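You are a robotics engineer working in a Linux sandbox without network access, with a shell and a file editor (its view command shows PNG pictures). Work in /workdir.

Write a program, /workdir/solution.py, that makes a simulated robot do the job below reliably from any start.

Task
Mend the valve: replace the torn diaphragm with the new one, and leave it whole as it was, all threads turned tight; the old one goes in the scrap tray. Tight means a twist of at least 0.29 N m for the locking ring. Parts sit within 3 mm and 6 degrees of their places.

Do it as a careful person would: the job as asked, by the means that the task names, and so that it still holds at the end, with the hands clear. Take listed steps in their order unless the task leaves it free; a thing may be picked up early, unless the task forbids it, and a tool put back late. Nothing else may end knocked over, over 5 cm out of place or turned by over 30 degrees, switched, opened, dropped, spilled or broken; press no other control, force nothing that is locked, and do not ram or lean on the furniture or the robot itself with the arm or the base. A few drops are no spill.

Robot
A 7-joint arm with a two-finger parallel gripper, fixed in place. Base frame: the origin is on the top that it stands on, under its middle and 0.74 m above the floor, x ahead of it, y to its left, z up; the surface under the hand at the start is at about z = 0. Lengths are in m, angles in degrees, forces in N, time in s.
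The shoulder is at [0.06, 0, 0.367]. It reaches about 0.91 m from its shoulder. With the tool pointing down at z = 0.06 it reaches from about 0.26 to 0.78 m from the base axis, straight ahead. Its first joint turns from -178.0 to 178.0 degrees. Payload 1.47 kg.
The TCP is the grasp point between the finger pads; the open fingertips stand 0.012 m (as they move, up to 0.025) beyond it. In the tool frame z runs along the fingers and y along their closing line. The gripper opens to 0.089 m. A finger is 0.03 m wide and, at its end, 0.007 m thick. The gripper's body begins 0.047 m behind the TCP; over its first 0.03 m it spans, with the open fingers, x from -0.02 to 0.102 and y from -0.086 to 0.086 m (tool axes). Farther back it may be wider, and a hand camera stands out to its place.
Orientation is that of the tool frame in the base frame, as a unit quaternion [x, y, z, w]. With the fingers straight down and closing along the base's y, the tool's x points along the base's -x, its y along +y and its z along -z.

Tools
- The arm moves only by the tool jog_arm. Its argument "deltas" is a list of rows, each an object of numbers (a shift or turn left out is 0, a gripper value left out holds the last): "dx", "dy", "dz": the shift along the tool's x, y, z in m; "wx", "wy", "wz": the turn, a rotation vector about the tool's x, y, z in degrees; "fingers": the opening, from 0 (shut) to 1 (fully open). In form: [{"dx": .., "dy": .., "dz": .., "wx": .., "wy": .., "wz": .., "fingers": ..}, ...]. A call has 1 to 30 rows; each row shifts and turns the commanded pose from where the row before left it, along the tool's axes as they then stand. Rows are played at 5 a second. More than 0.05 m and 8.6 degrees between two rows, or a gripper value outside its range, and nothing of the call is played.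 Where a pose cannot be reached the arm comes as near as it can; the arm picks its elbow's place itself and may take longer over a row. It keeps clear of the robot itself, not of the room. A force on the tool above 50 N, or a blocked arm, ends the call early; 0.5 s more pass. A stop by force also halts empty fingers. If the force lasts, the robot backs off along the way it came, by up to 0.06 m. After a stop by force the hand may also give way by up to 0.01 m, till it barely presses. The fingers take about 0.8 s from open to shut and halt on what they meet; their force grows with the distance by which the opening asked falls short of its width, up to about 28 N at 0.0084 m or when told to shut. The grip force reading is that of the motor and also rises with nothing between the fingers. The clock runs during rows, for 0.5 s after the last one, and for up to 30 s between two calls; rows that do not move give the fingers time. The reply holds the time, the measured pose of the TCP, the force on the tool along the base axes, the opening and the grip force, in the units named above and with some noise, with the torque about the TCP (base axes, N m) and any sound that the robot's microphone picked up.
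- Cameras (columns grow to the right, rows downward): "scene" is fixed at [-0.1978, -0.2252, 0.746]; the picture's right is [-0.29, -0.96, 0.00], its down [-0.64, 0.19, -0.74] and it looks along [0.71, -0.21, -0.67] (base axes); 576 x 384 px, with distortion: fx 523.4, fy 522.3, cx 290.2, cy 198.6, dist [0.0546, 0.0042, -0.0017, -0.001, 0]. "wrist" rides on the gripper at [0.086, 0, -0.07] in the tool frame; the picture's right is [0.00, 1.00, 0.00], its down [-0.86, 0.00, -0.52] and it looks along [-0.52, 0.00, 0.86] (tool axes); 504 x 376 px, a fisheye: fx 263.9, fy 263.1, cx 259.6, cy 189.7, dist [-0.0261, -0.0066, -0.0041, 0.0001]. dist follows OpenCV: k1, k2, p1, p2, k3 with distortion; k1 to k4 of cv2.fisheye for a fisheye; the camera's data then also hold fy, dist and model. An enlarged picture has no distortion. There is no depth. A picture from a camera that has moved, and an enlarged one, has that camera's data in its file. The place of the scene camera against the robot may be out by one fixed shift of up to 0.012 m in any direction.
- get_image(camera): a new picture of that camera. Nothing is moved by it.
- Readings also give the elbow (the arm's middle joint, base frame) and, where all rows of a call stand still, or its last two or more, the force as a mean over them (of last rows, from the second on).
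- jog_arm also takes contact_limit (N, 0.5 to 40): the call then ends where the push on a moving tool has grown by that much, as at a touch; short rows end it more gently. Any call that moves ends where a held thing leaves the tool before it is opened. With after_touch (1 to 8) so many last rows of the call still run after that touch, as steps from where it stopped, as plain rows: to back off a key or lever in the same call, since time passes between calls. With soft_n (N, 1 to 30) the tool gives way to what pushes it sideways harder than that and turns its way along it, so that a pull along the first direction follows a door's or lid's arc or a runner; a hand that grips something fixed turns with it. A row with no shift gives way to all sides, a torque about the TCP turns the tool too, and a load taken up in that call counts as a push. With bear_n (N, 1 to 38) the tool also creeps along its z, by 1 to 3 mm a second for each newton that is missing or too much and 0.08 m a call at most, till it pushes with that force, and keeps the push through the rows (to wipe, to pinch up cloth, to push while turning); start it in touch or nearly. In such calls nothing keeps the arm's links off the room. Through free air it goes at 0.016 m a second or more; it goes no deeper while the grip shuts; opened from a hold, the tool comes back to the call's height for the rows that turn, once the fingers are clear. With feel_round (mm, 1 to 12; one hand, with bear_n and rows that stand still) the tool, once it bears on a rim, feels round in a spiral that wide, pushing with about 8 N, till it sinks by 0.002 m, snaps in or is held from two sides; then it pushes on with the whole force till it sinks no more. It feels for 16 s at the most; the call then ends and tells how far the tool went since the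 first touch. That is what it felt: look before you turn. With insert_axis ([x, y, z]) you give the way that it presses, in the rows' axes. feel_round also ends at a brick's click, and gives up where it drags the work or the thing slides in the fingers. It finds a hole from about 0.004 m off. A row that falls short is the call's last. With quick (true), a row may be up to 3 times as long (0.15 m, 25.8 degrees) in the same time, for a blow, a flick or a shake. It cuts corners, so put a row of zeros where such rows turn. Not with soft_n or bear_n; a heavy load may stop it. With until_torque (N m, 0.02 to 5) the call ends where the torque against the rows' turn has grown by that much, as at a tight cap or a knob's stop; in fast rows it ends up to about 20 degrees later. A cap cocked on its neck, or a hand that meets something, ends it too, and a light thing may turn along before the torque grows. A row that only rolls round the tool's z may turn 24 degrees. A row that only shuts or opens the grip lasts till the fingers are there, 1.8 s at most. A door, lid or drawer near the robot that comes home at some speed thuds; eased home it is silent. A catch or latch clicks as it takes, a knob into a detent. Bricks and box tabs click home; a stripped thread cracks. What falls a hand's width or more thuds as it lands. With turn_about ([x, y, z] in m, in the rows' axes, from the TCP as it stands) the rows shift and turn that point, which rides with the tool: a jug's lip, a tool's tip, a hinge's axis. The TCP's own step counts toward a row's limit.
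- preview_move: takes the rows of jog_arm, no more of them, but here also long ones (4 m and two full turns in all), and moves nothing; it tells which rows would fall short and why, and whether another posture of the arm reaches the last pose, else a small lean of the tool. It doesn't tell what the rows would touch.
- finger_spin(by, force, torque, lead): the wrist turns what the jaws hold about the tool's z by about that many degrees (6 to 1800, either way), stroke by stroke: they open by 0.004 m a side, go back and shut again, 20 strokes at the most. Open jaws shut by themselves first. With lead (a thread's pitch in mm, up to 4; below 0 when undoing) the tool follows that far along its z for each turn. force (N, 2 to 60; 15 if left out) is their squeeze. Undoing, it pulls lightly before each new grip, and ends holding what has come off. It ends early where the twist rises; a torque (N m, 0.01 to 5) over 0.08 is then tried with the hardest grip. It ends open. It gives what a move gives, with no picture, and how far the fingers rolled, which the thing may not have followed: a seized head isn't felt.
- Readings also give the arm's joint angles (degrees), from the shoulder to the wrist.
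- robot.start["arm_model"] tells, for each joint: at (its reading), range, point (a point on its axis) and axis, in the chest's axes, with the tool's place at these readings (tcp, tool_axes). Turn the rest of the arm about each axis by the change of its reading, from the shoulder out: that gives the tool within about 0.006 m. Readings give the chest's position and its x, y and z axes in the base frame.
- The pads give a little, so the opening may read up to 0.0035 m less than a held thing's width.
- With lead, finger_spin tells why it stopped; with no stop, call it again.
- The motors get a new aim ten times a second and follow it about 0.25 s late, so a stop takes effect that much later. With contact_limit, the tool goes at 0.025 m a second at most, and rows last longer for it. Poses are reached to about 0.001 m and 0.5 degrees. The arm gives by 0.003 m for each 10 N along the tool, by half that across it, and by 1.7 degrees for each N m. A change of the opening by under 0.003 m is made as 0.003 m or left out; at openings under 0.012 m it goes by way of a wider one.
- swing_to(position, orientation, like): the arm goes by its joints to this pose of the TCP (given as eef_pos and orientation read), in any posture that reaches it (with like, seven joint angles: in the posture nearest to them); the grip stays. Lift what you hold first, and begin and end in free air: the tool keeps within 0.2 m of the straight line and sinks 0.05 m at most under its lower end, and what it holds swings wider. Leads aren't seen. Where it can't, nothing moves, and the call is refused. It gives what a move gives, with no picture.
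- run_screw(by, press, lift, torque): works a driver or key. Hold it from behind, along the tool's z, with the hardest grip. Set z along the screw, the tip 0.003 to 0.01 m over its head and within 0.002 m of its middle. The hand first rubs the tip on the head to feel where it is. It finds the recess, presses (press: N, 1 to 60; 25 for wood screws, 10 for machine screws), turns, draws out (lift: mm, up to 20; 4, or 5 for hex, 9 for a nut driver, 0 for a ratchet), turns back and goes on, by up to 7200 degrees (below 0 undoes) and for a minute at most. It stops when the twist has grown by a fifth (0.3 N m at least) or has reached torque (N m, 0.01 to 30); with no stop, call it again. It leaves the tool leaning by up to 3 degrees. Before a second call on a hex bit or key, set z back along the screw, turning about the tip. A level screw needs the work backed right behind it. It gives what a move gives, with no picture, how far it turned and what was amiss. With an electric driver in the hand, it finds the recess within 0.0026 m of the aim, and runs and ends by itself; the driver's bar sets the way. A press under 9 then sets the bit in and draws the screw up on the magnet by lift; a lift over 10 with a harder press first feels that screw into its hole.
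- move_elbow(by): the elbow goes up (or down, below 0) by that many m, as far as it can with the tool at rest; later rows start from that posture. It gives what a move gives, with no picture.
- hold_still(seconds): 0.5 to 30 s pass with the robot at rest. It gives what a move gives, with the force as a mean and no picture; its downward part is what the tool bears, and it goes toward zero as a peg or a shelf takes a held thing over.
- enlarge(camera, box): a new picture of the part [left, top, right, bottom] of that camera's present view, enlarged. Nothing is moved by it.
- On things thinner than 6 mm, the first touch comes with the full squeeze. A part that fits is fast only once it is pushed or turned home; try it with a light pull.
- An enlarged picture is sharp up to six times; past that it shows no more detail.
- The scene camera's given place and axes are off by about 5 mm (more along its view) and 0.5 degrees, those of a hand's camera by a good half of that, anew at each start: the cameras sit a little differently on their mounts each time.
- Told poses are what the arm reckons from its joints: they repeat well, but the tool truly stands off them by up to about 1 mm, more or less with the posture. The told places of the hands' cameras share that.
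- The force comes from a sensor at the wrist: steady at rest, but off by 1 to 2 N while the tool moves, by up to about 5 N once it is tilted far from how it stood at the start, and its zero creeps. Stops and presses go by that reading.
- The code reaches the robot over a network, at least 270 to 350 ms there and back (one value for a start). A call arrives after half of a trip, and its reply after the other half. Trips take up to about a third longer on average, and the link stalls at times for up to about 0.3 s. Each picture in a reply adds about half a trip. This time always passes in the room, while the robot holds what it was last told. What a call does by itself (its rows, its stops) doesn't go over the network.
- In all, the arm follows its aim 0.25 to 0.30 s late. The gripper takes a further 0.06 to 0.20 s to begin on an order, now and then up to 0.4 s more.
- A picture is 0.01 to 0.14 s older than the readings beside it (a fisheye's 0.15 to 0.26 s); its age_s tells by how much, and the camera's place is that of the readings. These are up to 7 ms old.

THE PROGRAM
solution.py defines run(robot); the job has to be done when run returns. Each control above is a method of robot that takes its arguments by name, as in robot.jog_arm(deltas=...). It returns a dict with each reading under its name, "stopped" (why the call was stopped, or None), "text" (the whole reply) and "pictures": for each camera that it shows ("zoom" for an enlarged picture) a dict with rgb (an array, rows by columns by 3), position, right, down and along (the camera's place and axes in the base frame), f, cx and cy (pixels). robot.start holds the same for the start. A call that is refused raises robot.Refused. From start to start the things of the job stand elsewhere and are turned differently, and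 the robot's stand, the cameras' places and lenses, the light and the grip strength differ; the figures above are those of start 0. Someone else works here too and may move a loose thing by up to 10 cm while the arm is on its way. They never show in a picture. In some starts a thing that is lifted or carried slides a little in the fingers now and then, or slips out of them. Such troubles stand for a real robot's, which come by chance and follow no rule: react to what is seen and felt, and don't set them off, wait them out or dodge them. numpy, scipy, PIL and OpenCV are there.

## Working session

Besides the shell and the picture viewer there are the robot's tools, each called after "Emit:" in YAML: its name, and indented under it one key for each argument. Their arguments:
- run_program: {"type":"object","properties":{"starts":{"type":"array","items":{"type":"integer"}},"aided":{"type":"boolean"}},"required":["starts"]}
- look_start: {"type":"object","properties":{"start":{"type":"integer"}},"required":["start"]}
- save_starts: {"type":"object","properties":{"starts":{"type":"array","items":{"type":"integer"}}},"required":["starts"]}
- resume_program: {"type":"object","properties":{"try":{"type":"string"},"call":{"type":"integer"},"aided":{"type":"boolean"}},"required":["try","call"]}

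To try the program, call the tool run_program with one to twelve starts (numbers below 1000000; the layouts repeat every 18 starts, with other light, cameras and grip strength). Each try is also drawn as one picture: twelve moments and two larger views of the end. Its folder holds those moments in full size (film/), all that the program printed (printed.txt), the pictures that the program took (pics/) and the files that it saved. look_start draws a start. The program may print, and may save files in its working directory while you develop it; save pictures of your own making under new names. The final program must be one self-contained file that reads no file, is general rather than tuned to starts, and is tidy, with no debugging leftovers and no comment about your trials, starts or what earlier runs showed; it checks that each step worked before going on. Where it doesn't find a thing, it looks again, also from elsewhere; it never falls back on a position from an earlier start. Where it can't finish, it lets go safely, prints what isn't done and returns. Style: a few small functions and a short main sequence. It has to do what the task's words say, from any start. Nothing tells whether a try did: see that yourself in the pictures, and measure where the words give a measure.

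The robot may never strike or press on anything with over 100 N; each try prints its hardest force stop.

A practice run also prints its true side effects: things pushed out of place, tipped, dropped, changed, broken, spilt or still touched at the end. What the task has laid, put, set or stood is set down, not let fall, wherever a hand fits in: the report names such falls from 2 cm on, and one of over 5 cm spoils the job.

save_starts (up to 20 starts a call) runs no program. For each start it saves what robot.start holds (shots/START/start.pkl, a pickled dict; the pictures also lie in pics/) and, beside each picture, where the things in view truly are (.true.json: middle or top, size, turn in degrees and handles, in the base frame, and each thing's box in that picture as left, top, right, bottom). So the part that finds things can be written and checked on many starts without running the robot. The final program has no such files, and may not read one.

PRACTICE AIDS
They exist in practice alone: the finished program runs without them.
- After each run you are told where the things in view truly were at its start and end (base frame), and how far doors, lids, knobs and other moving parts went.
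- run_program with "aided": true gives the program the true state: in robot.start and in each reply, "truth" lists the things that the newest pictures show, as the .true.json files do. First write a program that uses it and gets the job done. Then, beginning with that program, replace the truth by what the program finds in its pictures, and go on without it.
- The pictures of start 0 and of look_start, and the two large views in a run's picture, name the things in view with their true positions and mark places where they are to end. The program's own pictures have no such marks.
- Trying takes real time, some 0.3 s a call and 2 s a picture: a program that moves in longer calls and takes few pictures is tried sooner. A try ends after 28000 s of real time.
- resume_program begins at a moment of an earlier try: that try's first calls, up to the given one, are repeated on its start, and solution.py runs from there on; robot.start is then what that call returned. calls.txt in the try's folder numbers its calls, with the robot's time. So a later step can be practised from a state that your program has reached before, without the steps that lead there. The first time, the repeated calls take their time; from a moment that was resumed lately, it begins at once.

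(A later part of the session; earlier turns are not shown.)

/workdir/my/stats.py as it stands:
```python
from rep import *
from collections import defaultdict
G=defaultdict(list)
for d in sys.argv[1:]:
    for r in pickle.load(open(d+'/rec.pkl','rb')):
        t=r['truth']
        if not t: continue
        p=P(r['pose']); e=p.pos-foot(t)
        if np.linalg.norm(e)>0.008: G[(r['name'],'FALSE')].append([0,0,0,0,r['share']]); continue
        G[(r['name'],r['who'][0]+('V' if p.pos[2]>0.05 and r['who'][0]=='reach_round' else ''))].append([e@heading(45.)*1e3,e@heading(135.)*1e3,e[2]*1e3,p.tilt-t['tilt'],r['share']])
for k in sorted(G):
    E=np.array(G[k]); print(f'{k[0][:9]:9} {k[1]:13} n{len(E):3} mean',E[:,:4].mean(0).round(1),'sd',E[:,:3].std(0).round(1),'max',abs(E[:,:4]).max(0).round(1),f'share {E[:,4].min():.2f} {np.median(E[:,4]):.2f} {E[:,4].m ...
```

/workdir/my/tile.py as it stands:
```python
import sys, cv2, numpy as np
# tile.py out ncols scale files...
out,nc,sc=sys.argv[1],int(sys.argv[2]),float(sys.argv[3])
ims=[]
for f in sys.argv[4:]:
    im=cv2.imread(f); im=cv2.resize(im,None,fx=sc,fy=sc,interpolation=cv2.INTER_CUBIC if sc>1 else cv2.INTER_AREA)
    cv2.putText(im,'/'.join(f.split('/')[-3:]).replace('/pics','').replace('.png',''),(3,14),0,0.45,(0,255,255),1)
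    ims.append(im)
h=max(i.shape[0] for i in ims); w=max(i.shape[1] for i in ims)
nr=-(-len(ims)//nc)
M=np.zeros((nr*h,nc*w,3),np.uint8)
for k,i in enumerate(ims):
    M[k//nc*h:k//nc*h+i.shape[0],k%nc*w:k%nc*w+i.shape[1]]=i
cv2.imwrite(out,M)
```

Emit:
run_program:
  starts: [102,105,10,106,107,108,109,110,111,112,113,114]
  aided: true

```text
start 102: the program ran to its end; ended at 659 s after 402 calls; force stops 0; side effects: none; picture: runs/018_start102/film.png
truly, at the start (base frame, m): new diaphragm middle [0.356, -0.394, 0.011], turned 122.0 degrees; valve bonnet middle [0.375, -0.163, 0.093], turned -45.0 degrees; locking ring middle [0.375, -0.163, 0.074], turned -45.0 degrees; valve scrap top [0.587, -0.304, 0.004], turned -45.0 degrees
truly, at the end (base frame, m): valve bonnet middle [0.375, -0.162, 0.093], turned -49.0 degrees; locking ring middle [0.375, -0.163, 0.074], turned -78.0 degrees; torn diaphragm middle [0.59, -0.302, 0.015], turned -45.0 degrees; valve scrap top [0.587, -0.304, 0.004], turned -45.0 degrees; leaflet middle [0.591, -0.045, 0.133], turned -44.0 degrees; scrap tray middle [0.587, -0.304, 0.012], turned -45.0 degrees
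The valve is mended.

start 105: the program ran to its end; ended at 628 s after 391 calls; force stops 0; side effects: none; picture: runs/018_start105/film.png
truly, at the start (base frame, m): new diaphragm middle [0.445, -0.517, 0.011], turned -124.0 degrees; valve bonnet middle [0.445, -0.304, 0.093], turned -45.0 degrees; locking ring middle [0.445, -0.304, 0.074], turned -45.0 degrees; valve scrap top [0.658, -0.446, 0.004], turned -45.0 degrees
truly, at the end (base frame, m): valve bonnet middle [0.445, -0.304, 0.093], turned -45.0 degrees; locking ring middle [0.445, -0.304, 0.074], turned -74.0 degrees; torn diaphragm middle [0.634, -0.436, 0.015], turned -44.0 degrees; valve scrap top [0.658, -0.446, 0.004], turned -45.0 degrees; leaflet middle [0.526, -0.031, 0.133], turned -49.0 degrees; scrap tray middle [0.658, -0.446, 0.012], turned -45.0 degrees
The valve is mended.

start 10: the program ran to its end; ended at 653 s after 389 calls; force stops 0; side effects: none; picture: runs/018_start10/film.png
truly, at the start (base frame, m): new diaphragm middle [0.415, -0.479, 0.011], turned 57.0 degrees; valve bonnet middle [0.339, -0.269, 0.093], turned -45.0 degrees; locking ring middle [0.339, -0.269, 0.074], turned -45.0 degrees; valve scrap top [0.551, -0.41, 0.004], turned -45.0 degrees; leaflet middle [0.533, -0.099, 0.133], turned -44.0 degrees; scrap tray middle [0.551, -0.41, 0.012], turned -45.0 degrees
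truly, at the end (base frame, m): valve bonnet middle [0.34, -0.269, 0.093], turned -45.0 degrees; locking ring middle [0.339, -0.269, 0.074], turned -75.0 degrees; torn diaphragm middle [0.553, -0.409, 0.015], turned -45.0 degrees; valve scrap top [0.552, -0.41, 0.004], turned -45.0 degrees; leaflet middle [0.533, -0.099, 0.133], turned -44.0 degrees; scrap tray middle [0.552, -0.41, 0.012], turned -45.0 degrees
The valve is mended.

start 106: the program ran to its end; ended at 686 s after 417 calls; force stops 0; side effects: none; picture: runs/018_start106/film.png
truly, at the start (base frame, m): new diaphragm middle [0.493, -0.37, 0.011], turned -64.0 degrees; valve bonnet middle [0.375, -0.375, 0.093], turned -45.0 degrees; locking ring middle [0.375, -0.375, 0.074], turned -45.0 degrees; valve scrap top [0.587, -0.516, 0.004], turned -45.0 degrees
truly, at the end (base frame, m): valve bonnet middle [0.375, -0.376, 0.093], turned -45.0 degrees; locking ring middle [0.375, -0.375, 0.074], turned -73.0 degrees; torn diaphragm middle [0.567, -0.504, 0.015], turned -43.0 degrees; valve scrap top [0.587, -0.516, 0.004], turned -45.0 degrees; leaflet middle [0.509, -0.169, 0.133], turned -45.0 degrees; scrap tray middle [0.587, -0.516, 0.012], turned -45.0 degrees
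The valve is mended.

start 107: the program ran to its end; ended at 684 s after 412 calls; force stops 0; side effects: none; picture: runs/018_start107/film.png
truly, at the start (base frame, m): new diaphragm middle [0.525, -0.422, 0.011], turned -169.0 degrees; valve bonnet middle [0.481, -0.269, 0.093], turned -45.0 degrees; locking ring middle [0.481, -0.269, 0.074], turned -45.0 degrees; valve scrap top [0.636, -0.49, 0.004], turned 24.0 degrees; leaflet middle [0.567, -0.025, 0.133], turned -58.0 degrees
truly, at the end (base frame, m): valve bonnet middle [0.481, -0.268, 0.093], turned -49.0 degrees; locking ring middle [0.481, -0.269, 0.074], turned -65.0 degrees; torn diaphragm middle [0.609, -0.486, 0.015], turned -45.0 degrees; valve scrap top [0.636, -0.49, 0.004], turned 24.0 degrees; leaflet middle [0.567, -0.025, 0.133], turned -58.0 degrees; scrap tray middle [0.636, -0.49, 0.012], turned 24.0 degrees
The valve is mended.

start 108: the program ran to its end; ended at 684 s after 426 calls; force stops 0; side effects: none; picture: runs/018_start108/film.png
truly, at the start (base frame, m): new diaphragm middle [0.406, -0.434, 0.011], turned 89.0 degrees; valve bonnet middle [0.375, -0.233, 0.093], turned -45.0 degrees; locking ring middle [0.375, -0.233, 0.074], turned -45.0 degrees; valve scrap top [0.587, -0.375, 0.004], turned -45.0 degrees; leaflet middle [0.631, -0.126, 0.133], turned -34.0 degrees
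truly, at the end (base frame, m): valve bonnet middle [0.375, -0.234, 0.093], turned -45.0 degrees; locking ring middle [0.375, -0.233, 0.074], turned -75.0 degrees; torn diaphragm middle [0.589, -0.374, 0.015], turned -45.0 degrees; valve scrap top [0.587, -0.375, 0.004], turned -45.0 degrees; leaflet middle [0.631, -0.126, 0.133], turned -34.0 degrees; scrap tray middle [0.587, -0.375, 0.012], turned -45.0 degrees
The valve is mended.

start 109: the program ran to its end; ended at 676 s after 409 calls; force stops 0; side effects: none; picture: runs/018_start109/film.png
truly, at the start (base frame, m): new diaphragm middle [0.45, -0.329, 0.011], turned 84.0 degrees; valve bonnet middle [0.481, -0.198, 0.093], turned -45.0 degrees; locking ring middle [0.481, -0.198, 0.074], turned -45.0 degrees; valve scrap top [0.625, -0.417, 0.004], turned -50.0 degrees
truly, at the end (base frame, m): valve bonnet middle [0.48, -0.198, 0.093], turned -42.0 degrees; locking ring middle [0.481, -0.198, 0.074], turned -73.0 degrees; torn diaphragm middle [0.621, -0.411, 0.015], turned -45.0 degrees; valve scrap top [0.625, -0.417, 0.004], turned -50.0 degrees; leaflet middle [0.722, -0.112, 0.133], turned -36.0 degrees; scrap tray middle [0.625, -0.417, 0.012], turned -50.0 degrees
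The valve is mended.

start 110: the program ran to its end; ended at 687 s after 410 calls; force stops 0; side effects: none; picture: runs/018_start110/film.png
truly, at the start (base frame, m): new diaphragm middle [0.271, -0.383, 0.011], turned 173.0 degrees; valve bonnet middle [0.375, -0.304, 0.093], turned -45.0 degrees; locking ring middle [0.375, -0.304, 0.074], turned -45.0 degrees; valve scrap top [0.556, -0.521, 0.004], turned 119.0 degrees; leaflet middle [0.482, -0.086, 0.133], turned -42.0 degrees; scrap tray middle [0.556, -0.521, 0.012], turned 119.0 degrees
truly, at the end (base frame, m): valve bonnet middle [0.374, -0.304, 0.093], turned -47.0 degrees; locking ring middle [0.375, -0.304, 0.074], turned -74.0 degrees; torn diaphragm middle [0.546, -0.506, 0.015], turned -42.0 degrees; valve scrap top [0.556, -0.521, 0.004], turned 119.0 degrees; leaflet middle [0.482, -0.086, 0.133], turned -42.0 degrees; scrap tray middle [0.556, -0.521, 0.012], turned 119.0 degrees
The valve is mended.

start 111: the program ran to its end; ended at 637 s after 398 calls; force stops 0; side effects: none; picture: runs/018_start111/film.png
truly, at the start (base frame, m): new diaphragm middle [0.319, -0.234, 0.011], turned -110.0 degrees; valve bonnet middle [0.375, -0.163, 0.093], turned -45.0 degrees; locking ring middle [0.375, -0.163, 0.074], turned -45.0 degrees; valve scrap top [0.487, -0.381, 0.004], turned -160.0 degrees; leaflet middle [0.529, -0.051, 0.133], turned -39.0 degrees; scrap tray middle [0.487, -0.381, 0.012], turned -160.0 degrees
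truly, at the end (base frame, m): valve bonnet middle [0.375, -0.163, 0.093], turned -41.0 degrees; locking ring middle [0.375, -0.163, 0.074], turned -76.0 degrees; torn diaphragm middle [0.491, -0.378, 0.015], turned -38.0 degrees; valve scrap top [0.487, -0.381, 0.004], turned -160.0 degrees; leaflet middle [0.529, -0.051, 0.133], turned -39.0 degrees; scrap tray middle [0.487, -0.381, 0.012], turned -160.0 degrees
The valve is mended.

start 112: the program ran to its end; ended at 671 s after 408 calls; force stops 0; side effects: none; picture: runs/018_start112/film.png
truly, at the start (base frame, m): new diaphragm middle [0.499, -0.553, 0.011], turned -130.0 degrees; valve bonnet middle [0.481, -0.269, 0.093], turned -45.0 degrees; locking ring middle [0.481, -0.269, 0.074], turned -45.0 degrees; valve scrap top [0.693, -0.41, 0.004], turned -45.0 degrees
truly, at the end (base frame, m): valve bonnet middle [0.481, -0.269, 0.093], turned -45.0 degrees; locking ring middle [0.481, -0.269, 0.074], turned -75.0 degrees; torn diaphragm middle [0.669, -0.399, 0.015], turned -46.0 degrees; valve scrap top [0.693, -0.41, 0.004], turned -45.0 degrees; leaflet middle [0.703, -0.122, 0.133], turned -47.0 degrees; scrap tray middle [0.693, -0.41, 0.012], turned -45.0 degrees
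The valve is mended.

start 113: the program ran to its end; ended at 666 s after 407 calls; force stops 0; side effects: none; picture: runs/018_start113/film.png
truly, at the start (base frame, m): new diaphragm middle [0.54, -0.448, 0.011], turned -155.0 degrees; valve bonnet middle [0.481, -0.269, 0.093], turned -45.0 degrees; locking ring middle [0.481, -0.269, 0.074], turned -45.0 degrees; valve scrap top [0.693, -0.41, 0.004], turned -45.0 degrees; clay plant pot middle [0.346, 0.304, 0.07], turned -115.0 degrees; leaflet middle [0.688, -0.086, 0.133], turned -50.0 degrees
truly, at the end (base frame, m): valve bonnet middle [0.481, -0.268, 0.093], turned -45.0 degrees; locking ring middle [0.481, -0.269, 0.074], turned -77.0 degrees; torn diaphragm middle [0.669, -0.399, 0.015], turned -48.0 degrees; valve scrap top [0.693, -0.41, 0.004], turned -45.0 degrees; leaflet middle [0.688, -0.086, 0.133], turned -50.0 degrees; scrap tray middle [0.693, -0.41, 0.012], turned -45.0 degrees
Trying again, as the support plate slipped out of the fingers.
The valve is mended.

start 114: the program ran to its end; ended at 641 s after 394 calls; force stops 0; side effects: none; picture: runs/018_start114/film.png
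truly, at the start (base frame, m): new diaphragm middle [0.442, -0.396, 0.011], turned 119.0 degrees; valve bonnet middle [0.445, -0.233, 0.093], turned -45.0 degrees; locking ring middle [0.445, -0.233, 0.074], turned -45.0 degrees; valve scrap top [0.601, -0.361, 0.004], turned 143.0 degrees
truly, at the end (base frame, m): valve bonnet middle [0.446, -0.234, 0.093], turned -45.0 degrees; locking ring middle [0.445, -0.233, 0.074], turned -76.0 degrees; torn diaphragm middle [0.602, -0.358, 0.015], turned -45.0 degrees; valve scrap top [0.601, -0.361, 0.004], turned 143.0 degrees; leaflet middle [0.617, -0.043, 0.133], turned -32.0 degrees; scrap tray middle [0.601, -0.361, 0.012], turned 143.0 degrees
The valve is mended.
```

```bash
cd /workdir && for d in runs/018_*; do echo "== $d $(grep -c bear_n=5 $d/log.txt)"; grep -E "TROUBLE|MOVED|NOTE" $d/log.txt | cut -c1-170 | head -8; done; python3 my/stats.py runs/018_*
```

```text
== runs/018_start10 0
== runs/018_start102 0
== runs/018_start105 0
      MOVED torn diaphragm [634.0 -436.0 5.0]->[634.0 -436.0 4.0] tilt 0
== runs/018_start106 0
      MOVED torn diaphragm [568.0 -505.0 5.0]->[567.0 -504.0 4.0] tilt 0
== runs/018_start107 0
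      MOVED torn diaphragm [608.0 -486.0 6.0]->[609.0 -486.0 4.0] tilt 0
      MOVED valve spring [481.0 -270.0 73.0]->[480.0 -267.0 73.0] tilt 0
== runs/018_start108 1
== runs/018_start109 0
== runs/018_start110 1
== runs/018_start111 0
== runs/018_start112 0
      MOVED torn diaphragm [670.0 -400.0 6.0]->[669.0 -399.0 4.0] tilt 0
== runs/018_start113 0
      MOVED torn diaphragm [670.0 -400.0 6.0]->[669.0 -399.0 4.0] tilt 0
   #237 t386.4 9  p[479.7 -418.8 132.9] w0.0 F[0.0, 0.1, -0.2] M0.02 STOP NOTE heard: thud | stopped in row 4: the held thing left the tool; the commanded pose is now the
TROUBLE 237 the support plate slipped out of the fingers
== runs/018_start114 0
locking r is_seated     n 12 mean [ 0.   0.2 -0.1  0.1] sd [0.3 0.6 0.2] max [0.5 1.5 0.5 0.3] share 0.68 0.79 0.82
locking r look_at_load  n 12 mean [-0.1  0.1  0.1  0.1] sd [0.4 0.5 0.3] max [1.1 0.9 0.6 0.2] share 0.70 0.75 0.84
locking r reach_round   n 24 mean [-0.   0.  -0.1  0.1] sd [0.4 0.5 0.2] max [0.9 1.  0.3 0.3] share 0.67 0.75 0.82
locking r reach_roundV  n 24 mean [-0.   0.2 -0.1  0.1] sd [0.4 0.6 0.1] max [1.  1.3 0.3 0.3] share 0.71 0.80 0.87
locking r set_down      n 12 mean [-0.   0.  -0.1  0.1] sd [0.4 0.5 0.1] max [0.7 1.  0.2 0.2] share 0.67 0.74 0.78
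new diaph FALSE         n  1 mean [0. 0. 0. 0.] sd [0. 0. 0.] max [0. 0. 0. 0.] share 0.72 0.72 0.72
new diaph is_seated     n 12 mean [ 0.1  0.1 -0.1  0.2] sd [0.5 0.4 0.2] max [1.2 1.2 0.4 1.3] share 0.86 0.92 0.95
new diaph look_at_load  n 12 mean [ 0.1  0.2 -0.5  0.4] sd [0.4 0.3 0.4] max [0.8 0.7 1.2 1.3] share 0.53 0.65 0.82
new diaph reach_round   n 24 mean [ 0.2  0.  -0.1  0.1] sd [0.4 0.5 0.2] max [1.1 1.1 0.5 0.3] share 0.83 0.88 0.93
new diaph survey        n 11 mean [-0.2 -0.3  0.1  0. ] sd [1.6 2.5 1.2] max [3.1 4.5 3.2 0. ] share 0.76 0.86 0.96
support p is_seated     n 12 mean [0.1 0.2 0.  0.1] sd [0.5 0.6 0.2] max [0.9 1.3 0.4 0.2] share 0.86 0.90 0.93
support p look_at_load  n 12 mean [ 0.   0.4 -0.2  0.2] sd [0.5 0.3 0.4] max [0.9 0.7 0.7 0.4] share 0.80 0.82 0.88
support p reach_round   n 26 mean [0.  0.1 0.  0.1] sd [0.6 0.5 0.2] max [1.3 1.1 0.5 0.3] share 0.75 0.83 0.89
support p reach_roundV  n 24 mean [ 0.   0.3 -0.1  0.1] sd [0.3 0.6 0.1] max [0.8 1.3 0.4 0.2] share 0.82 0.89 0.94
support p search        n  1 mean [-0.1 -0.7  0.9  0.3] sd [0. 0. 0.] max [0.1 0.7 0.9 0.3] share 0.82 0.82 0.82
support p set_down      n 12 mean [0.2 0.1 0.  0.1] sd [0.5 0.4 0.1] max [1.2 1.  0.4 0.2] share 0.81 0.85 0.88
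torn diap reach_roundV  n 24 mean [ 0.1  0.2 -0.   0.1] sd [0.4 0.6 0.1] max [0.8 1.6 0.2 0.3] share 0.84 0.92 0.94
torn diap set_down      n 12 mean [ 0.  -0.   0.   0.1] sd [0.4 0.5 0.1] max [0.8 0.7 0.2 0.2] share 0.91 0.94 0.96
valve bon is_seated     n 12 mean [ 0.1 -0.  -0.7  0.1] sd [0.4 0.6 0.2] max [0.7 1.1 1.1 0.2] share 0.80 0.85 0.87
valve bon look_at_load  n 12 mean [ 0.1  0.1 -0.3  0.2] sd [0.4 0.4 0.4] max [0.8 0.7 1.  0.3] share 0.79 0.84 0.89
valve bon reach_round   n 24 mean [ 0.2  0.1 -0.6  0.1] sd [0.4 0.5 0.2] max [0.9 1.  1.  0.2] share 0.80 0.85 0.89
valve bon reach_roundV  n 24 mean [ 0.   0.1 -0.6  0.1] sd [0.4 0.6 0.1] max [0.8 1.2 0.9 0.3] share 0.76 0.82 0.88
valve bon set_down      n 12 mean [ 0.1  0.1 -0.7  0.1] sd [0.5 0.6 0.1] max [1.  0.9 0.8 0.2] share 0.83 0.87 0.89
valve spr is_seated     n 12 mean [ 0.2  0.1 -0.3  0. ] sd [0.5 0.4 0.6] max [1.2 0.7 1.4 0. ] share 0.73 0.80 0.89
valve spr look_at_load  n 12 mean [ 0.1  0.3 -0.3  0.2] sd [0.4 0.6 0.3] max [0.6 1.4 0.7 0.4] share 0.68 0.75 0.83
valve spr reach_round   n 24 mean [ 0.2  0.  -0.   0. ] sd [0.5 0.4 0. ] max [1.1 0.9 0.  0.1] share 0.67 0.81 0.90
valve spr reach_roundV  n 24 mean [-0.2  0.3 -0.   0. ] sd [0.4 0.6 0. ] max [1.1 1.5 0.  0. ] share 0.64 0.80 0.85
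valve spr set_down      n 12 mean [ 0.  -0.1 -0.   0. ] sd [0.4 0.3 0. ] max [0.6 0.6 0.  0. ] share 0.63 0.72 0.83
```

View /workdir/runs/018_start113/film.png

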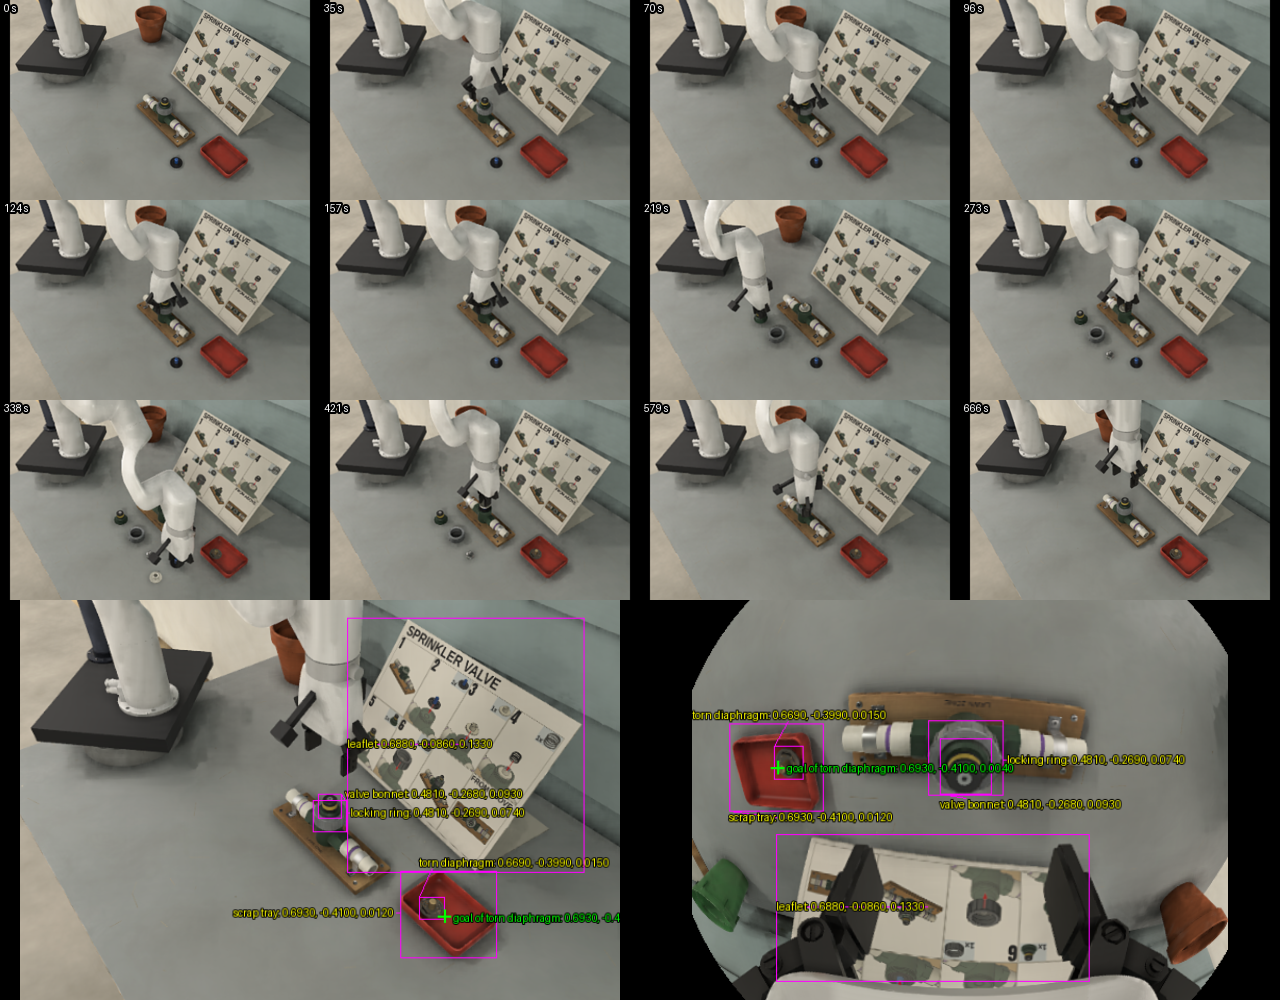

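```bash
cd /workdir && ls runs | head -14; ls runs/001_start0/pics 2>/dev/null | grep png | head -30; ls *.png my/*.png 2>/dev/null
```

```text
002_start13
003_start13
004_start13
005_start13
006_start13
007_start13
008_start13
009_start13
010_start13
011_start0
011_start1
011_start2
011_start3
012_start0
my/m_scene0.png
my/m_scene1.png
my/m_wrist0.png
my/m_wrist1.png
my/t.png
```

```bash
cd /workdir && ls runs/002_start13/pics | grep png | tr '\n' ' '; ls runs/003_start13/pics | grep png | tr '\n' ' '; grep -n "enlarge" runs/00[23]_start13/calls.txt | cut -c1-120 | head -20
```

```text
000_scene.png 000_wrist.png 001_zoom.png 002_zoom.png 003_zoom.png 004_zoom.png 005_zoom.png 006_zoom.png 007_zoom.png 008_zoom.png 009_zoom.png 010_zoom.png 011_zoom.png 013_zoom.png 000_scene.png 000_wrist.png 004_zoom.png 007_zoom.png runs/002_start13/calls.txt:1:1 0.2 s enlarge
runs/002_start13/calls.txt:2:2 0.7 s enlarge
runs/002_start13/calls.txt:3:3 1.2 s enlarge
runs/002_start13/calls.txt:4:4 1.7 s enlarge
runs/002_start13/calls.txt:5:5 2.1 s enlarge
runs/002_start13/calls.txt:6:6 2.7 s enlarge
runs/002_start13/calls.txt:7:7 3.2 s enlarge
runs/002_start13/calls.txt:8:8 3.7 s enlarge
runs/002_start13/calls.txt:9:9 4.2 s enlarge
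runs/002_start13/calls.txt:10:10 4.8 s enlarge
runs/002_start13/calls.txt:11:11 5.3 s enlarge
runs/002_start13/calls.txt:12:12 5.9 s enlarge
runs/003_start13/calls.txt:4:4 5.0 s enlarge
runs/003_start13/calls.txt:6:6 6.9 s enlarge
```

```bash
cd /workdir && python3 my/tile.py my/t.png 4 0.8 runs/002_start13/pics/00[1-9]_zoom.png runs/002_start13/pics/01[013]_zoom.png
```

```text
(no output)
```

View /workdir/my/t.png

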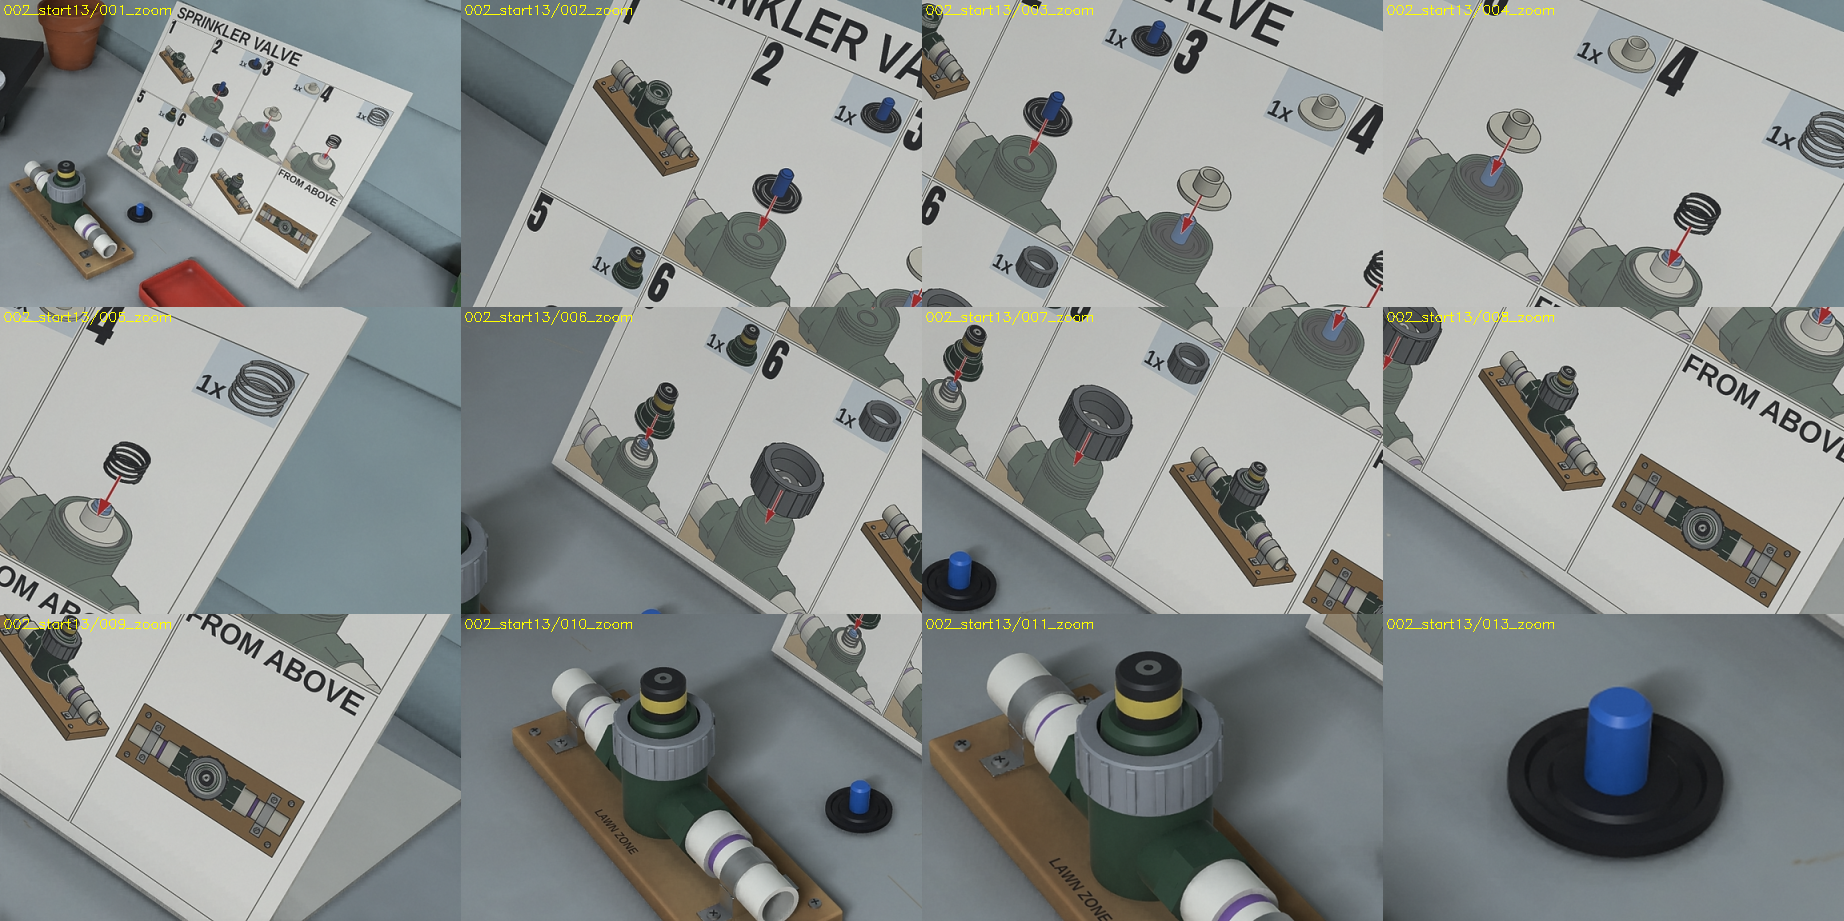

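Emit:
run_program:
  starts: [115,116,117,118,119,120,121,122,123,124,125,126]
  aided: true

```text
start 115: the program ran to its end; ended at 300 s after 179 calls; force stops 4, the hardest at 73 N; side effects: none; picture: runs/019_start115/film.png
truly, at the start (base frame, m): new diaphragm middle [0.52, -0.428, 0.011], turned -96.0 degrees; valve bonnet middle [0.41, -0.198, 0.093], turned -45.0 degrees; locking ring middle [0.41, -0.198, 0.074], turned -45.0 degrees; valve scrap top [0.622, -0.34, 0.004], turned -45.0 degrees
truly, at the end (base frame, m): new diaphragm middle [0.52, -0.428, 0.011], turned -96.0 degrees; support plate middle [0.231, -0.258, 0.007], turned -45.0 degrees; valve spring middle [0.231, -0.258, 0.01], turned -45.0 degrees; valve bonnet middle [0.38, -0.364, 0.021], turned -45.0 degrees; locking ring middle [0.319, -0.288, 0.012], turned 111.0 degrees; torn diaphragm middle [0.41, -0.198, 0.077], turned -45.0 degrees; valve scrap top [0.622, -0.34, 0.004], turned -45.0 degrees; leaflet middle [0.477, 0.023, 0.133], turned -35.0 degrees; scrap tray middle [0.622, -0.34, 0.012], turned -45.0 degrees
Trying again, as the arm was stopped: stopped in row 15: the force on the tool passed its limit at 50 N (the readings are from after the stop); the commanded pose is now the measured one.
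Trying again, as the arm was stopped: stopped in row 5: the force on the tool passed its limit at 73 N (the readings are from after the stop); the commanded pose is now the measured one.
Trying again, as the arm was stopped: stopped in row 5: the force on the tool passed its limit at 60 N (the readings are from after the stop); the commanded pose is now the measured one.
Stopped, as the arm was stopped: stopped in row 5: the force on the tool passed its limit at 50 N (the readings are from after the stop); the commanded pose is now the measured one. Not done: park the support plate, scrap the torn diaphragm, fit the new diaphragm, fit the support plate, fit the valve spring, fit the valve bonnet, fit the locking ring

start 116: the program ran to its end; ended at 630 s after 380 calls; force stops 0; side effects: none; picture: runs/019_start116/film.png
truly, at the start (base frame, m): new diaphragm middle [0.533, -0.365, 0.011], turned 47.0 degrees; valve bonnet middle [0.41, -0.198, 0.093], turned -45.0 degrees; locking ring middle [0.41, -0.198, 0.074], turned -45.0 degrees; valve scrap top [0.361, -0.303, 0.004], turned -58.0 degrees; leaflet middle [0.588, -0.07, 0.133], turned -49.0 degrees
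truly, at the end (base frame, m): valve bonnet middle [0.411, -0.198, 0.093], turned -45.0 degrees; locking ring middle [0.41, -0.198, 0.074], turned -75.0 degrees; torn diaphragm middle [0.364, -0.301, 0.015], turned -45.0 degrees; valve scrap top [0.361, -0.304, 0.004], turned -58.0 degrees; scrap tray middle [0.361, -0.304, 0.012], turned -58.0 degrees; leaflet middle [0.588, -0.07, 0.133], turned -49.0 degrees
The valve is mended.

start 117: the program ran to its end; ended at 673 s after 402 calls; force stops 0; side effects: none; picture: runs/019_start117/film.png
truly, at the start (base frame, m): new diaphragm middle [0.354, -0.369, 0.011], turned -10.0 degrees; valve bonnet middle [0.41, -0.198, 0.093], turned -45.0 degrees; locking ring middle [0.41, -0.198, 0.074], turned -45.0 degrees; valve scrap top [0.622, -0.34, 0.004], turned -45.0 degrees; leaflet middle [0.468, 0.032, 0.133], turned -56.0 degrees; scrap tray middle [0.622, -0.34, 0.012], turned -45.0 degrees
truly, at the end (base frame, m): valve bonnet middle [0.41, -0.199, 0.093], turned -43.0 degrees; locking ring middle [0.41, -0.198, 0.074], turned -69.0 degrees; torn diaphragm middle [0.623, -0.338, 0.015], turned -45.0 degrees; valve scrap top [0.622, -0.34, 0.004], turned -45.0 degrees; leaflet middle [0.468, 0.032, 0.133], turned -56.0 degrees; scrap tray middle [0.622, -0.34, 0.012], turned -45.0 degrees
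The valve is mended.

start 118: the program ran to its end; ended at 634 s after 394 calls; force stops 0; side effects: none; picture: runs/019_start118/film.png
truly, at the start (base frame, m): new diaphragm middle [0.415, -0.479, 0.011], turned 57.0 degrees; valve bonnet middle [0.339, -0.269, 0.093], turned -45.0 degrees; locking ring middle [0.339, -0.269, 0.074], turned -45.0 degrees; valve scrap top [0.551, -0.41, 0.004], turned -45.0 degrees; leaflet middle [0.533, -0.099, 0.133], turned -44.0 degrees; scrap tray middle [0.551, -0.41, 0.012], turned -45.0 degrees
truly, at the end (base frame, m): valve bonnet middle [0.34, -0.269, 0.093], turned -45.0 degrees; locking ring middle [0.339, -0.269, 0.074], turned -73.0 degrees; torn diaphragm middle [0.555, -0.409, 0.015], turned -45.0 degrees; valve scrap top [0.552, -0.41, 0.004], turned -45.0 degrees; leaflet middle [0.533, -0.099, 0.133], turned -44.0 degrees; scrap tray middle [0.552, -0.41, 0.012], turned -45.0 degrees
The valve is mended.

start 119: the program ran to its end; ended at 651 s after 411 calls; force stops 0; side effects: none; picture: runs/019_start119/film.png
truly, at the start (base frame, m): new diaphragm middle [0.499, -0.44, 0.011], turned -176.0 degrees; valve bonnet middle [0.481, -0.269, 0.093], turned -45.0 degrees; locking ring middle [0.481, -0.269, 0.074], turned -45.0 degrees; valve scrap top [0.693, -0.41, 0.004], turned -45.0 degrees; leaflet middle [0.614, -0.038, 0.133], turned -58.0 degrees; clay plant pot middle [0.347, 0.304, 0.07], turned -115.0 degrees
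truly, at the end (base frame, m): valve bonnet middle [0.48, -0.27, 0.093], turned -46.0 degrees; locking ring middle [0.481, -0.269, 0.074], turned -76.0 degrees; torn diaphragm middle [0.667, -0.399, 0.015], turned -49.0 degrees; valve scrap top [0.693, -0.41, 0.004], turned -45.0 degrees; leaflet middle [0.614, -0.038, 0.133], turned -58.0 degrees; scrap tray middle [0.693, -0.41, 0.012], turned -45.0 degrees
Trying again, as the valve spring does not go home.
Trying again, as the valve spring does not go home.
The valve is mended.

start 120: the program ran to its end; ended at 723 s after 438 calls; force stops 0; side effects: none; picture: runs/019_start120/film.png
truly, at the start (base frame, m): new diaphragm middle [0.356, -0.394, 0.011], turned 122.0 degrees; valve bonnet middle [0.375, -0.163, 0.093], turned -45.0 degrees; locking ring middle [0.375, -0.163, 0.074], turned -45.0 degrees; valve scrap top [0.587, -0.304, 0.004], turned -45.0 degrees
truly, at the end (base frame, m): valve bonnet middle [0.375, -0.163, 0.093], turned -45.0 degrees; locking ring middle [0.375, -0.163, 0.074], turned -67.0 degrees; torn diaphragm middle [0.588, -0.301, 0.015], turned -44.0 degrees; valve scrap top [0.587, -0.304, 0.004], turned -45.0 degrees; leaflet middle [0.591, -0.045, 0.133], turned -44.0 degrees; scrap tray middle [0.587, -0.304, 0.012], turned -45.0 degrees
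Trying again, as the support plate slipped out of the fingers.
The valve is mended.

start 121: the program ran to its end; ended at 297 s after 199 calls; force stops 0; side effects: none; picture: runs/019_start121/film.png
truly, at the start (base frame, m): new diaphragm middle [0.416, -0.19, 0.011], turned -90.0 degrees; valve bonnet middle [0.304, -0.233, 0.093], turned -45.0 degrees; locking ring middle [0.304, -0.233, 0.074], turned -45.0 degrees; valve scrap top [0.516, -0.375, 0.004], turned -45.0 degrees; leaflet middle [0.554, -0.095, 0.133], turned -39.0 degrees
truly, at the end (base frame, m): new diaphragm middle [0.416, -0.19, 0.011], turned -90.0 degrees; support plate middle [0.304, -0.233, 0.077], turned -45.0 degrees; valve spring middle [0.488, -0.526, 0.012], turned -51.0 degrees; valve bonnet middle [0.289, -0.398, 0.021], turned -45.0 degrees; locking ring middle [0.214, -0.324, 0.012], turned 110.0 degrees; torn diaphragm middle [0.304, -0.233, 0.077], turned -45.0 degrees; valve scrap top [0.516, -0.375, 0.004], turned -45.0 degrees; scrap tray middle [0.516, -0.375, 0.012], turned -45.0 degrees; leaflet middle [0.554, -0.095, 0.133], turned -39.0 degrees
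Trying again, as the valve spring slipped out of the fingers.
Trying again, as the valve spring cannot be found.
Trying again, as the valve spring cannot be found.
Stopped, as the valve spring cannot be found. Not done: park the valve spring, park the support plate, scrap the torn diaphragm, fit the new diaphragm, fit the support plate, fit the valve spring, fit the valve bonnet, fit the locking ring

start 122: the program ran to its end; ended at 688 s after 415 calls; force stops 0; side effects: none; picture: runs/019_start122/film.png
truly, at the start (base frame, m): new diaphragm middle [0.362, -0.36, 0.011], turned -131.0 degrees; valve bonnet middle [0.41, -0.198, 0.093], turned -45.0 degrees; locking ring middle [0.41, -0.198, 0.074], turned -45.0 degrees; valve scrap top [0.563, -0.305, 0.004], turned 52.0 degrees; leaflet middle [0.654, -0.085, 0.133], turned -41.0 degrees
truly, at the end (base frame, m): valve bonnet middle [0.41, -0.199, 0.093], turned -45.0 degrees; locking ring middle [0.41, -0.198, 0.074], turned -81.0 degrees; torn diaphragm middle [0.566, -0.301, 0.015], turned -42.0 degrees; valve scrap top [0.564, -0.305, 0.004], turned 52.0 degrees; scrap tray middle [0.564, -0.305, 0.012], turned 52.0 degrees; leaflet middle [0.654, -0.085, 0.133], turned -41.0 degrees
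The valve is mended.

start 123: the program ran to its end; ended at 632 s after 386 calls; force stops 0; side effects: none; picture: runs/019_start123/film.png
truly, at the start (base frame, m): new diaphragm middle [0.445, -0.517, 0.011], turned -124.0 degrees; valve bonnet middle [0.445, -0.304, 0.093], turned -45.0 degrees; locking ring middle [0.445, -0.304, 0.074], turned -45.0 degrees; valve scrap top [0.658, -0.446, 0.004], turned -45.0 degrees; leaflet middle [0.526, -0.031, 0.133], turned -49.0 degrees; clay plant pot middle [0.311, 0.269, 0.07], turned -115.0 degrees
truly, at the end (base frame, m): valve bonnet middle [0.445, -0.305, 0.093], turned -45.0 degrees; locking ring middle [0.445, -0.304, 0.074], turned -75.0 degrees; torn diaphragm middle [0.634, -0.435, 0.015], turned -47.0 degrees; valve scrap top [0.658, -0.446, 0.004], turned -45.0 degrees; leaflet middle [0.526, -0.031, 0.133], turned -49.0 degrees; scrap tray middle [0.658, -0.446, 0.012], turned -45.0 degrees
The valve is mended.

start 124: the program ran to its end; ended at 646 s after 393 calls; force stops 0; side effects: none; picture: runs/019_start124/film.png
truly, at the start (base frame, m): new diaphragm middle [0.493, -0.37, 0.011], turned -64.0 degrees; valve bonnet middle [0.375, -0.375, 0.093], turned -45.0 degrees; locking ring middle [0.375, -0.375, 0.074], turned -45.0 degrees; valve scrap top [0.587, -0.516, 0.004], turned -45.0 degrees; leaflet middle [0.509, -0.169, 0.133], turned -45.0 degrees
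truly, at the end (base frame, m): valve bonnet middle [0.375, -0.375, 0.093], turned -45.0 degrees; locking ring middle [0.375, -0.375, 0.074], turned -22.0 degrees; torn diaphragm middle [0.568, -0.504, 0.015], turned -45.0 degrees; valve scrap top [0.587, -0.516, 0.004], turned -45.0 degrees; leaflet middle [0.509, -0.169, 0.133], turned -45.0 degrees; scrap tray middle [0.587, -0.516, 0.012], turned -45.0 degrees
The valve is mended.

start 125: the program ran to its end; ended at 700 s after 429 calls; force stops 0; side effects: none; picture: runs/019_start125/film.png
truly, at the start (base frame, m): new diaphragm middle [0.525, -0.422, 0.011], turned -169.0 degrees; valve bonnet middle [0.481, -0.269, 0.093], turned -45.0 degrees; locking ring middle [0.481, -0.269, 0.074], turned -45.0 degrees; valve scrap top [0.636, -0.49, 0.004], turned 24.0 degrees; leaflet middle [0.567, -0.025, 0.133], turned -58.0 degrees; clay plant pot middle [0.347, 0.304, 0.07], turned -115.0 degrees
truly, at the end (base frame, m): valve bonnet middle [0.481, -0.269, 0.093], turned -45.0 degrees; locking ring middle [0.481, -0.269, 0.074], turned -76.0 degrees; torn diaphragm middle [0.612, -0.487, 0.015], turned -46.0 degrees; valve scrap top [0.636, -0.49, 0.004], turned 24.0 degrees; leaflet middle [0.567, -0.025, 0.133], turned -58.0 degrees; scrap tray middle [0.636, -0.49, 0.012], turned 24.0 degrees
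The valve is mended.

start 126: the program ran to its end; ended at 663 s after 403 calls; force stops 0; side effects: none; picture: runs/019_start126/film.png
truly, at the start (base frame, m): new diaphragm middle [0.406, -0.434, 0.011], turned 89.0 degrees; valve bonnet middle [0.375, -0.233, 0.093], turned -45.0 degrees; locking ring middle [0.375, -0.233, 0.074], turned -45.0 degrees; valve scrap top [0.587, -0.375, 0.004], turned -45.0 degrees; leaflet middle [0.631, -0.126, 0.133], turned -34.0 degrees
truly, at the end (base frame, m): valve bonnet middle [0.375, -0.233, 0.093], turned -45.0 degrees; locking ring middle [0.375, -0.233, 0.074], turned -78.0 degrees; torn diaphragm middle [0.59, -0.374, 0.015], turned -45.0 degrees; valve scrap top [0.587, -0.375, 0.004], turned -45.0 degrees; leaflet middle [0.631, -0.126, 0.133], turned -34.0 degrees; scrap tray middle [0.587, -0.375, 0.012], turned -45.0 degrees
The valve is mended.
```

```bash
cd /workdir && awk '/STEP park valve spring/{f=1} f' runs/019_start115/log.txt | cut -c1-175 | sed -n '5,75p' | grep -v " 1  p.*F\[-\?0\.[0-4], -\?0\.[0-4], -\?0\.[0-4]\]"
```

```text
  SEE #141 valve spring reach_round<take share 0.80 at [409.3 -197.5 73.0] tilt 0.0 dguess [-0.3 0.1 -0.0] err [-0.7 0.5 -0.0] ttilt 0
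   #144 t247.9 7 contact_limit=3 p[410.2 -197.3 100.3] w37.4 F[-0.1, 0.0, -0.2] M-0.01  
  SEE #145 valve spring reach_round<take share 0.79 at [409.5 -197.1 73.0] tilt 0.0 dguess [0.3 0.3 0.0] err [-0.5 0.9 -0.0] ttilt 0
   #154 t260.0 4  p[409.0 -197.3 132.0] w24.8 F[-0.2, 0.2, -0.6] M-0.01  
      MOVED support plate [410.0 -198.0 70.0]->[409.0 -198.0 101.0] tilt 0
   #155 t262.3 7  p[230.2 -256.6 131.0] w24.8 F[-0.2, 0.2, -0.3] M-0.01  
      MOVED support plate [409.0 -198.0 101.0]->[230.0 -258.0 100.0] tilt 0
   #156 t264.1 4  p[231.2 -256.4 57.2] w24.8 F[0.1, 0.4, 0.1] M-0.01  
      MOVED support plate [230.0 -258.0 100.0]->[231.0 -257.0 26.0] tilt 0
   #157 t265.9 5 contact_limit=3 p[231.1 -256.2 37.3] w24.8 F[0.1, -0.3, -0.1] M-0.01  
      MOVED support plate [231.0 -257.0 26.0]->[231.0 -257.0 6.0] tilt 0
   #158 t267.9 10 contact_limit=3 p[231.2 -256.4 31.3] w24.8 F[0.0, 0.3, 0.4] M-0.01 STOP 
      MOVED support plate [231.0 -257.0 6.0]->[231.0 -258.0 0.0] tilt 0
   #160 t270.6 2  p[230.6 -256.4 58.5] w38.1 F[-0.2, 0.0, -0.1] M0.0  
  SEE #161 valve spring set_down<park share 0.73 at [232.1 -255.0 0.1] tilt 0.0 dguess [2.5 2.5 0.1] err [1.1 3.0 -2.9] ttilt 0
STEP park support plate call 161
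   #163 t274.1 4  p[229.6 -256.5 128.2] w31.8 F[0.2, 0.1, -0.3] M-0.02  
   #164 t276.4 7  p[409.0 -199.2 129.6] w31.8 F[0.3, 0.0, 0.3] M-0.01  
  SEE #166 support plate reach_round<take share 0.44 at [407.3 -198.5 70.2] tilt 2.2 dguess [-2.2 -1.0 0.2] err [176.3 59.5 70.2] ttilt 0
   #167 t281.1 11  p[407.4 -199.1 341.1] w31.8 F[0.0, 0.3, 0.2] M-0.01  
  SEE #169 support plate search<reach_round share 0.46 at [422.8 -188.1 0.9] tilt 1.6 dguess [-4.7 -0.5 0.9] err [191.8 69.9 0.9] ttilt 0
   #171 t287.1 15  p[422.1 -189.5 96.5] w31.8 F[0.0, 0.6, 1.2] M-0.01 STOP NOTE stops so far: 1, the hardest at 50 N | stopped in row 15: the force on the tool passed its limi
TROUBLE 171 the arm was stopped: stopped in row 15: the force on the tool passed its limit at 50 N (the readings are from after the stop); the commanded pose is now the measur
   #172 t288.6 3  p[421.6 -189.5 149.5] w31.8 F[-0.5, 0.2, -0.4] M-0.02  NOTE stops so far: 1, the hardest at 50 N
   #173 t290.4 5  p[425.4 -191.5 96.5] w28.7 F[0.2, -0.1, 0.1] M-0.01 STOP NOTE stops so far: 2, the hardest at 73 N | stopped in row 5: the force on the tool passed its limit
TROUBLE 173 the arm was stopped: stopped in row 5: the force on the tool passed its limit at 73 N (the readings are from after the stop); the commanded pose is now the measure
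   #174 t291.9 3  p[424.0 -190.0 148.8] w31.5 F[0.0, 0.1, -0.2] M-0.01  NOTE stops so far: 2, the hardest at 73 N
   #175 t293.6 5  p[422.0 -188.4 96.6] w31.5 F[-0.1, 1.0, 1.4] M-0.01 STOP NOTE stops so far: 3, the hardest at 73 N | stopped in row 5: the force on the tool passed its limit
TROUBLE 175 the arm was stopped: stopped in row 5: the force on the tool passed its limit at 60 N (the readings are from after the stop); the commanded pose is now the measure
   #176 t295.0 3  p[421.7 -189.2 149.3] w31.5 F[0.0, 0.3, -0.2] M-0.01  NOTE stops so far: 3, the hardest at 73 N
   #177 t296.7 5  p[423.5 -189.0 96.4] w31.5 F[-0.7, 0.9, 1.8] M-0.03 STOP NOTE stops so far: 4, the hardest at 73 N | stopped in row 5: the force on the tool passed its limit
TROUBLE 177 the arm was stopped: stopped in row 5: the force on the tool passed its limit at 50 N (the readings are from after the stop); the commanded pose is now the measure
   #178 t298.1 3  p[423.5 -189.0 150.2] w31.5 F[-0.1, -0.1, -0.2] M-0.03  NOTE stops so far: 4, the hardest at 73 N
   #179 t299.8 4  p[424.1 -190.0 220.1] w31.5 F[0.0, 0.2, 0.2] M-0.01  NOTE stops so far: 4, the hardest at 73 N
END 179
```

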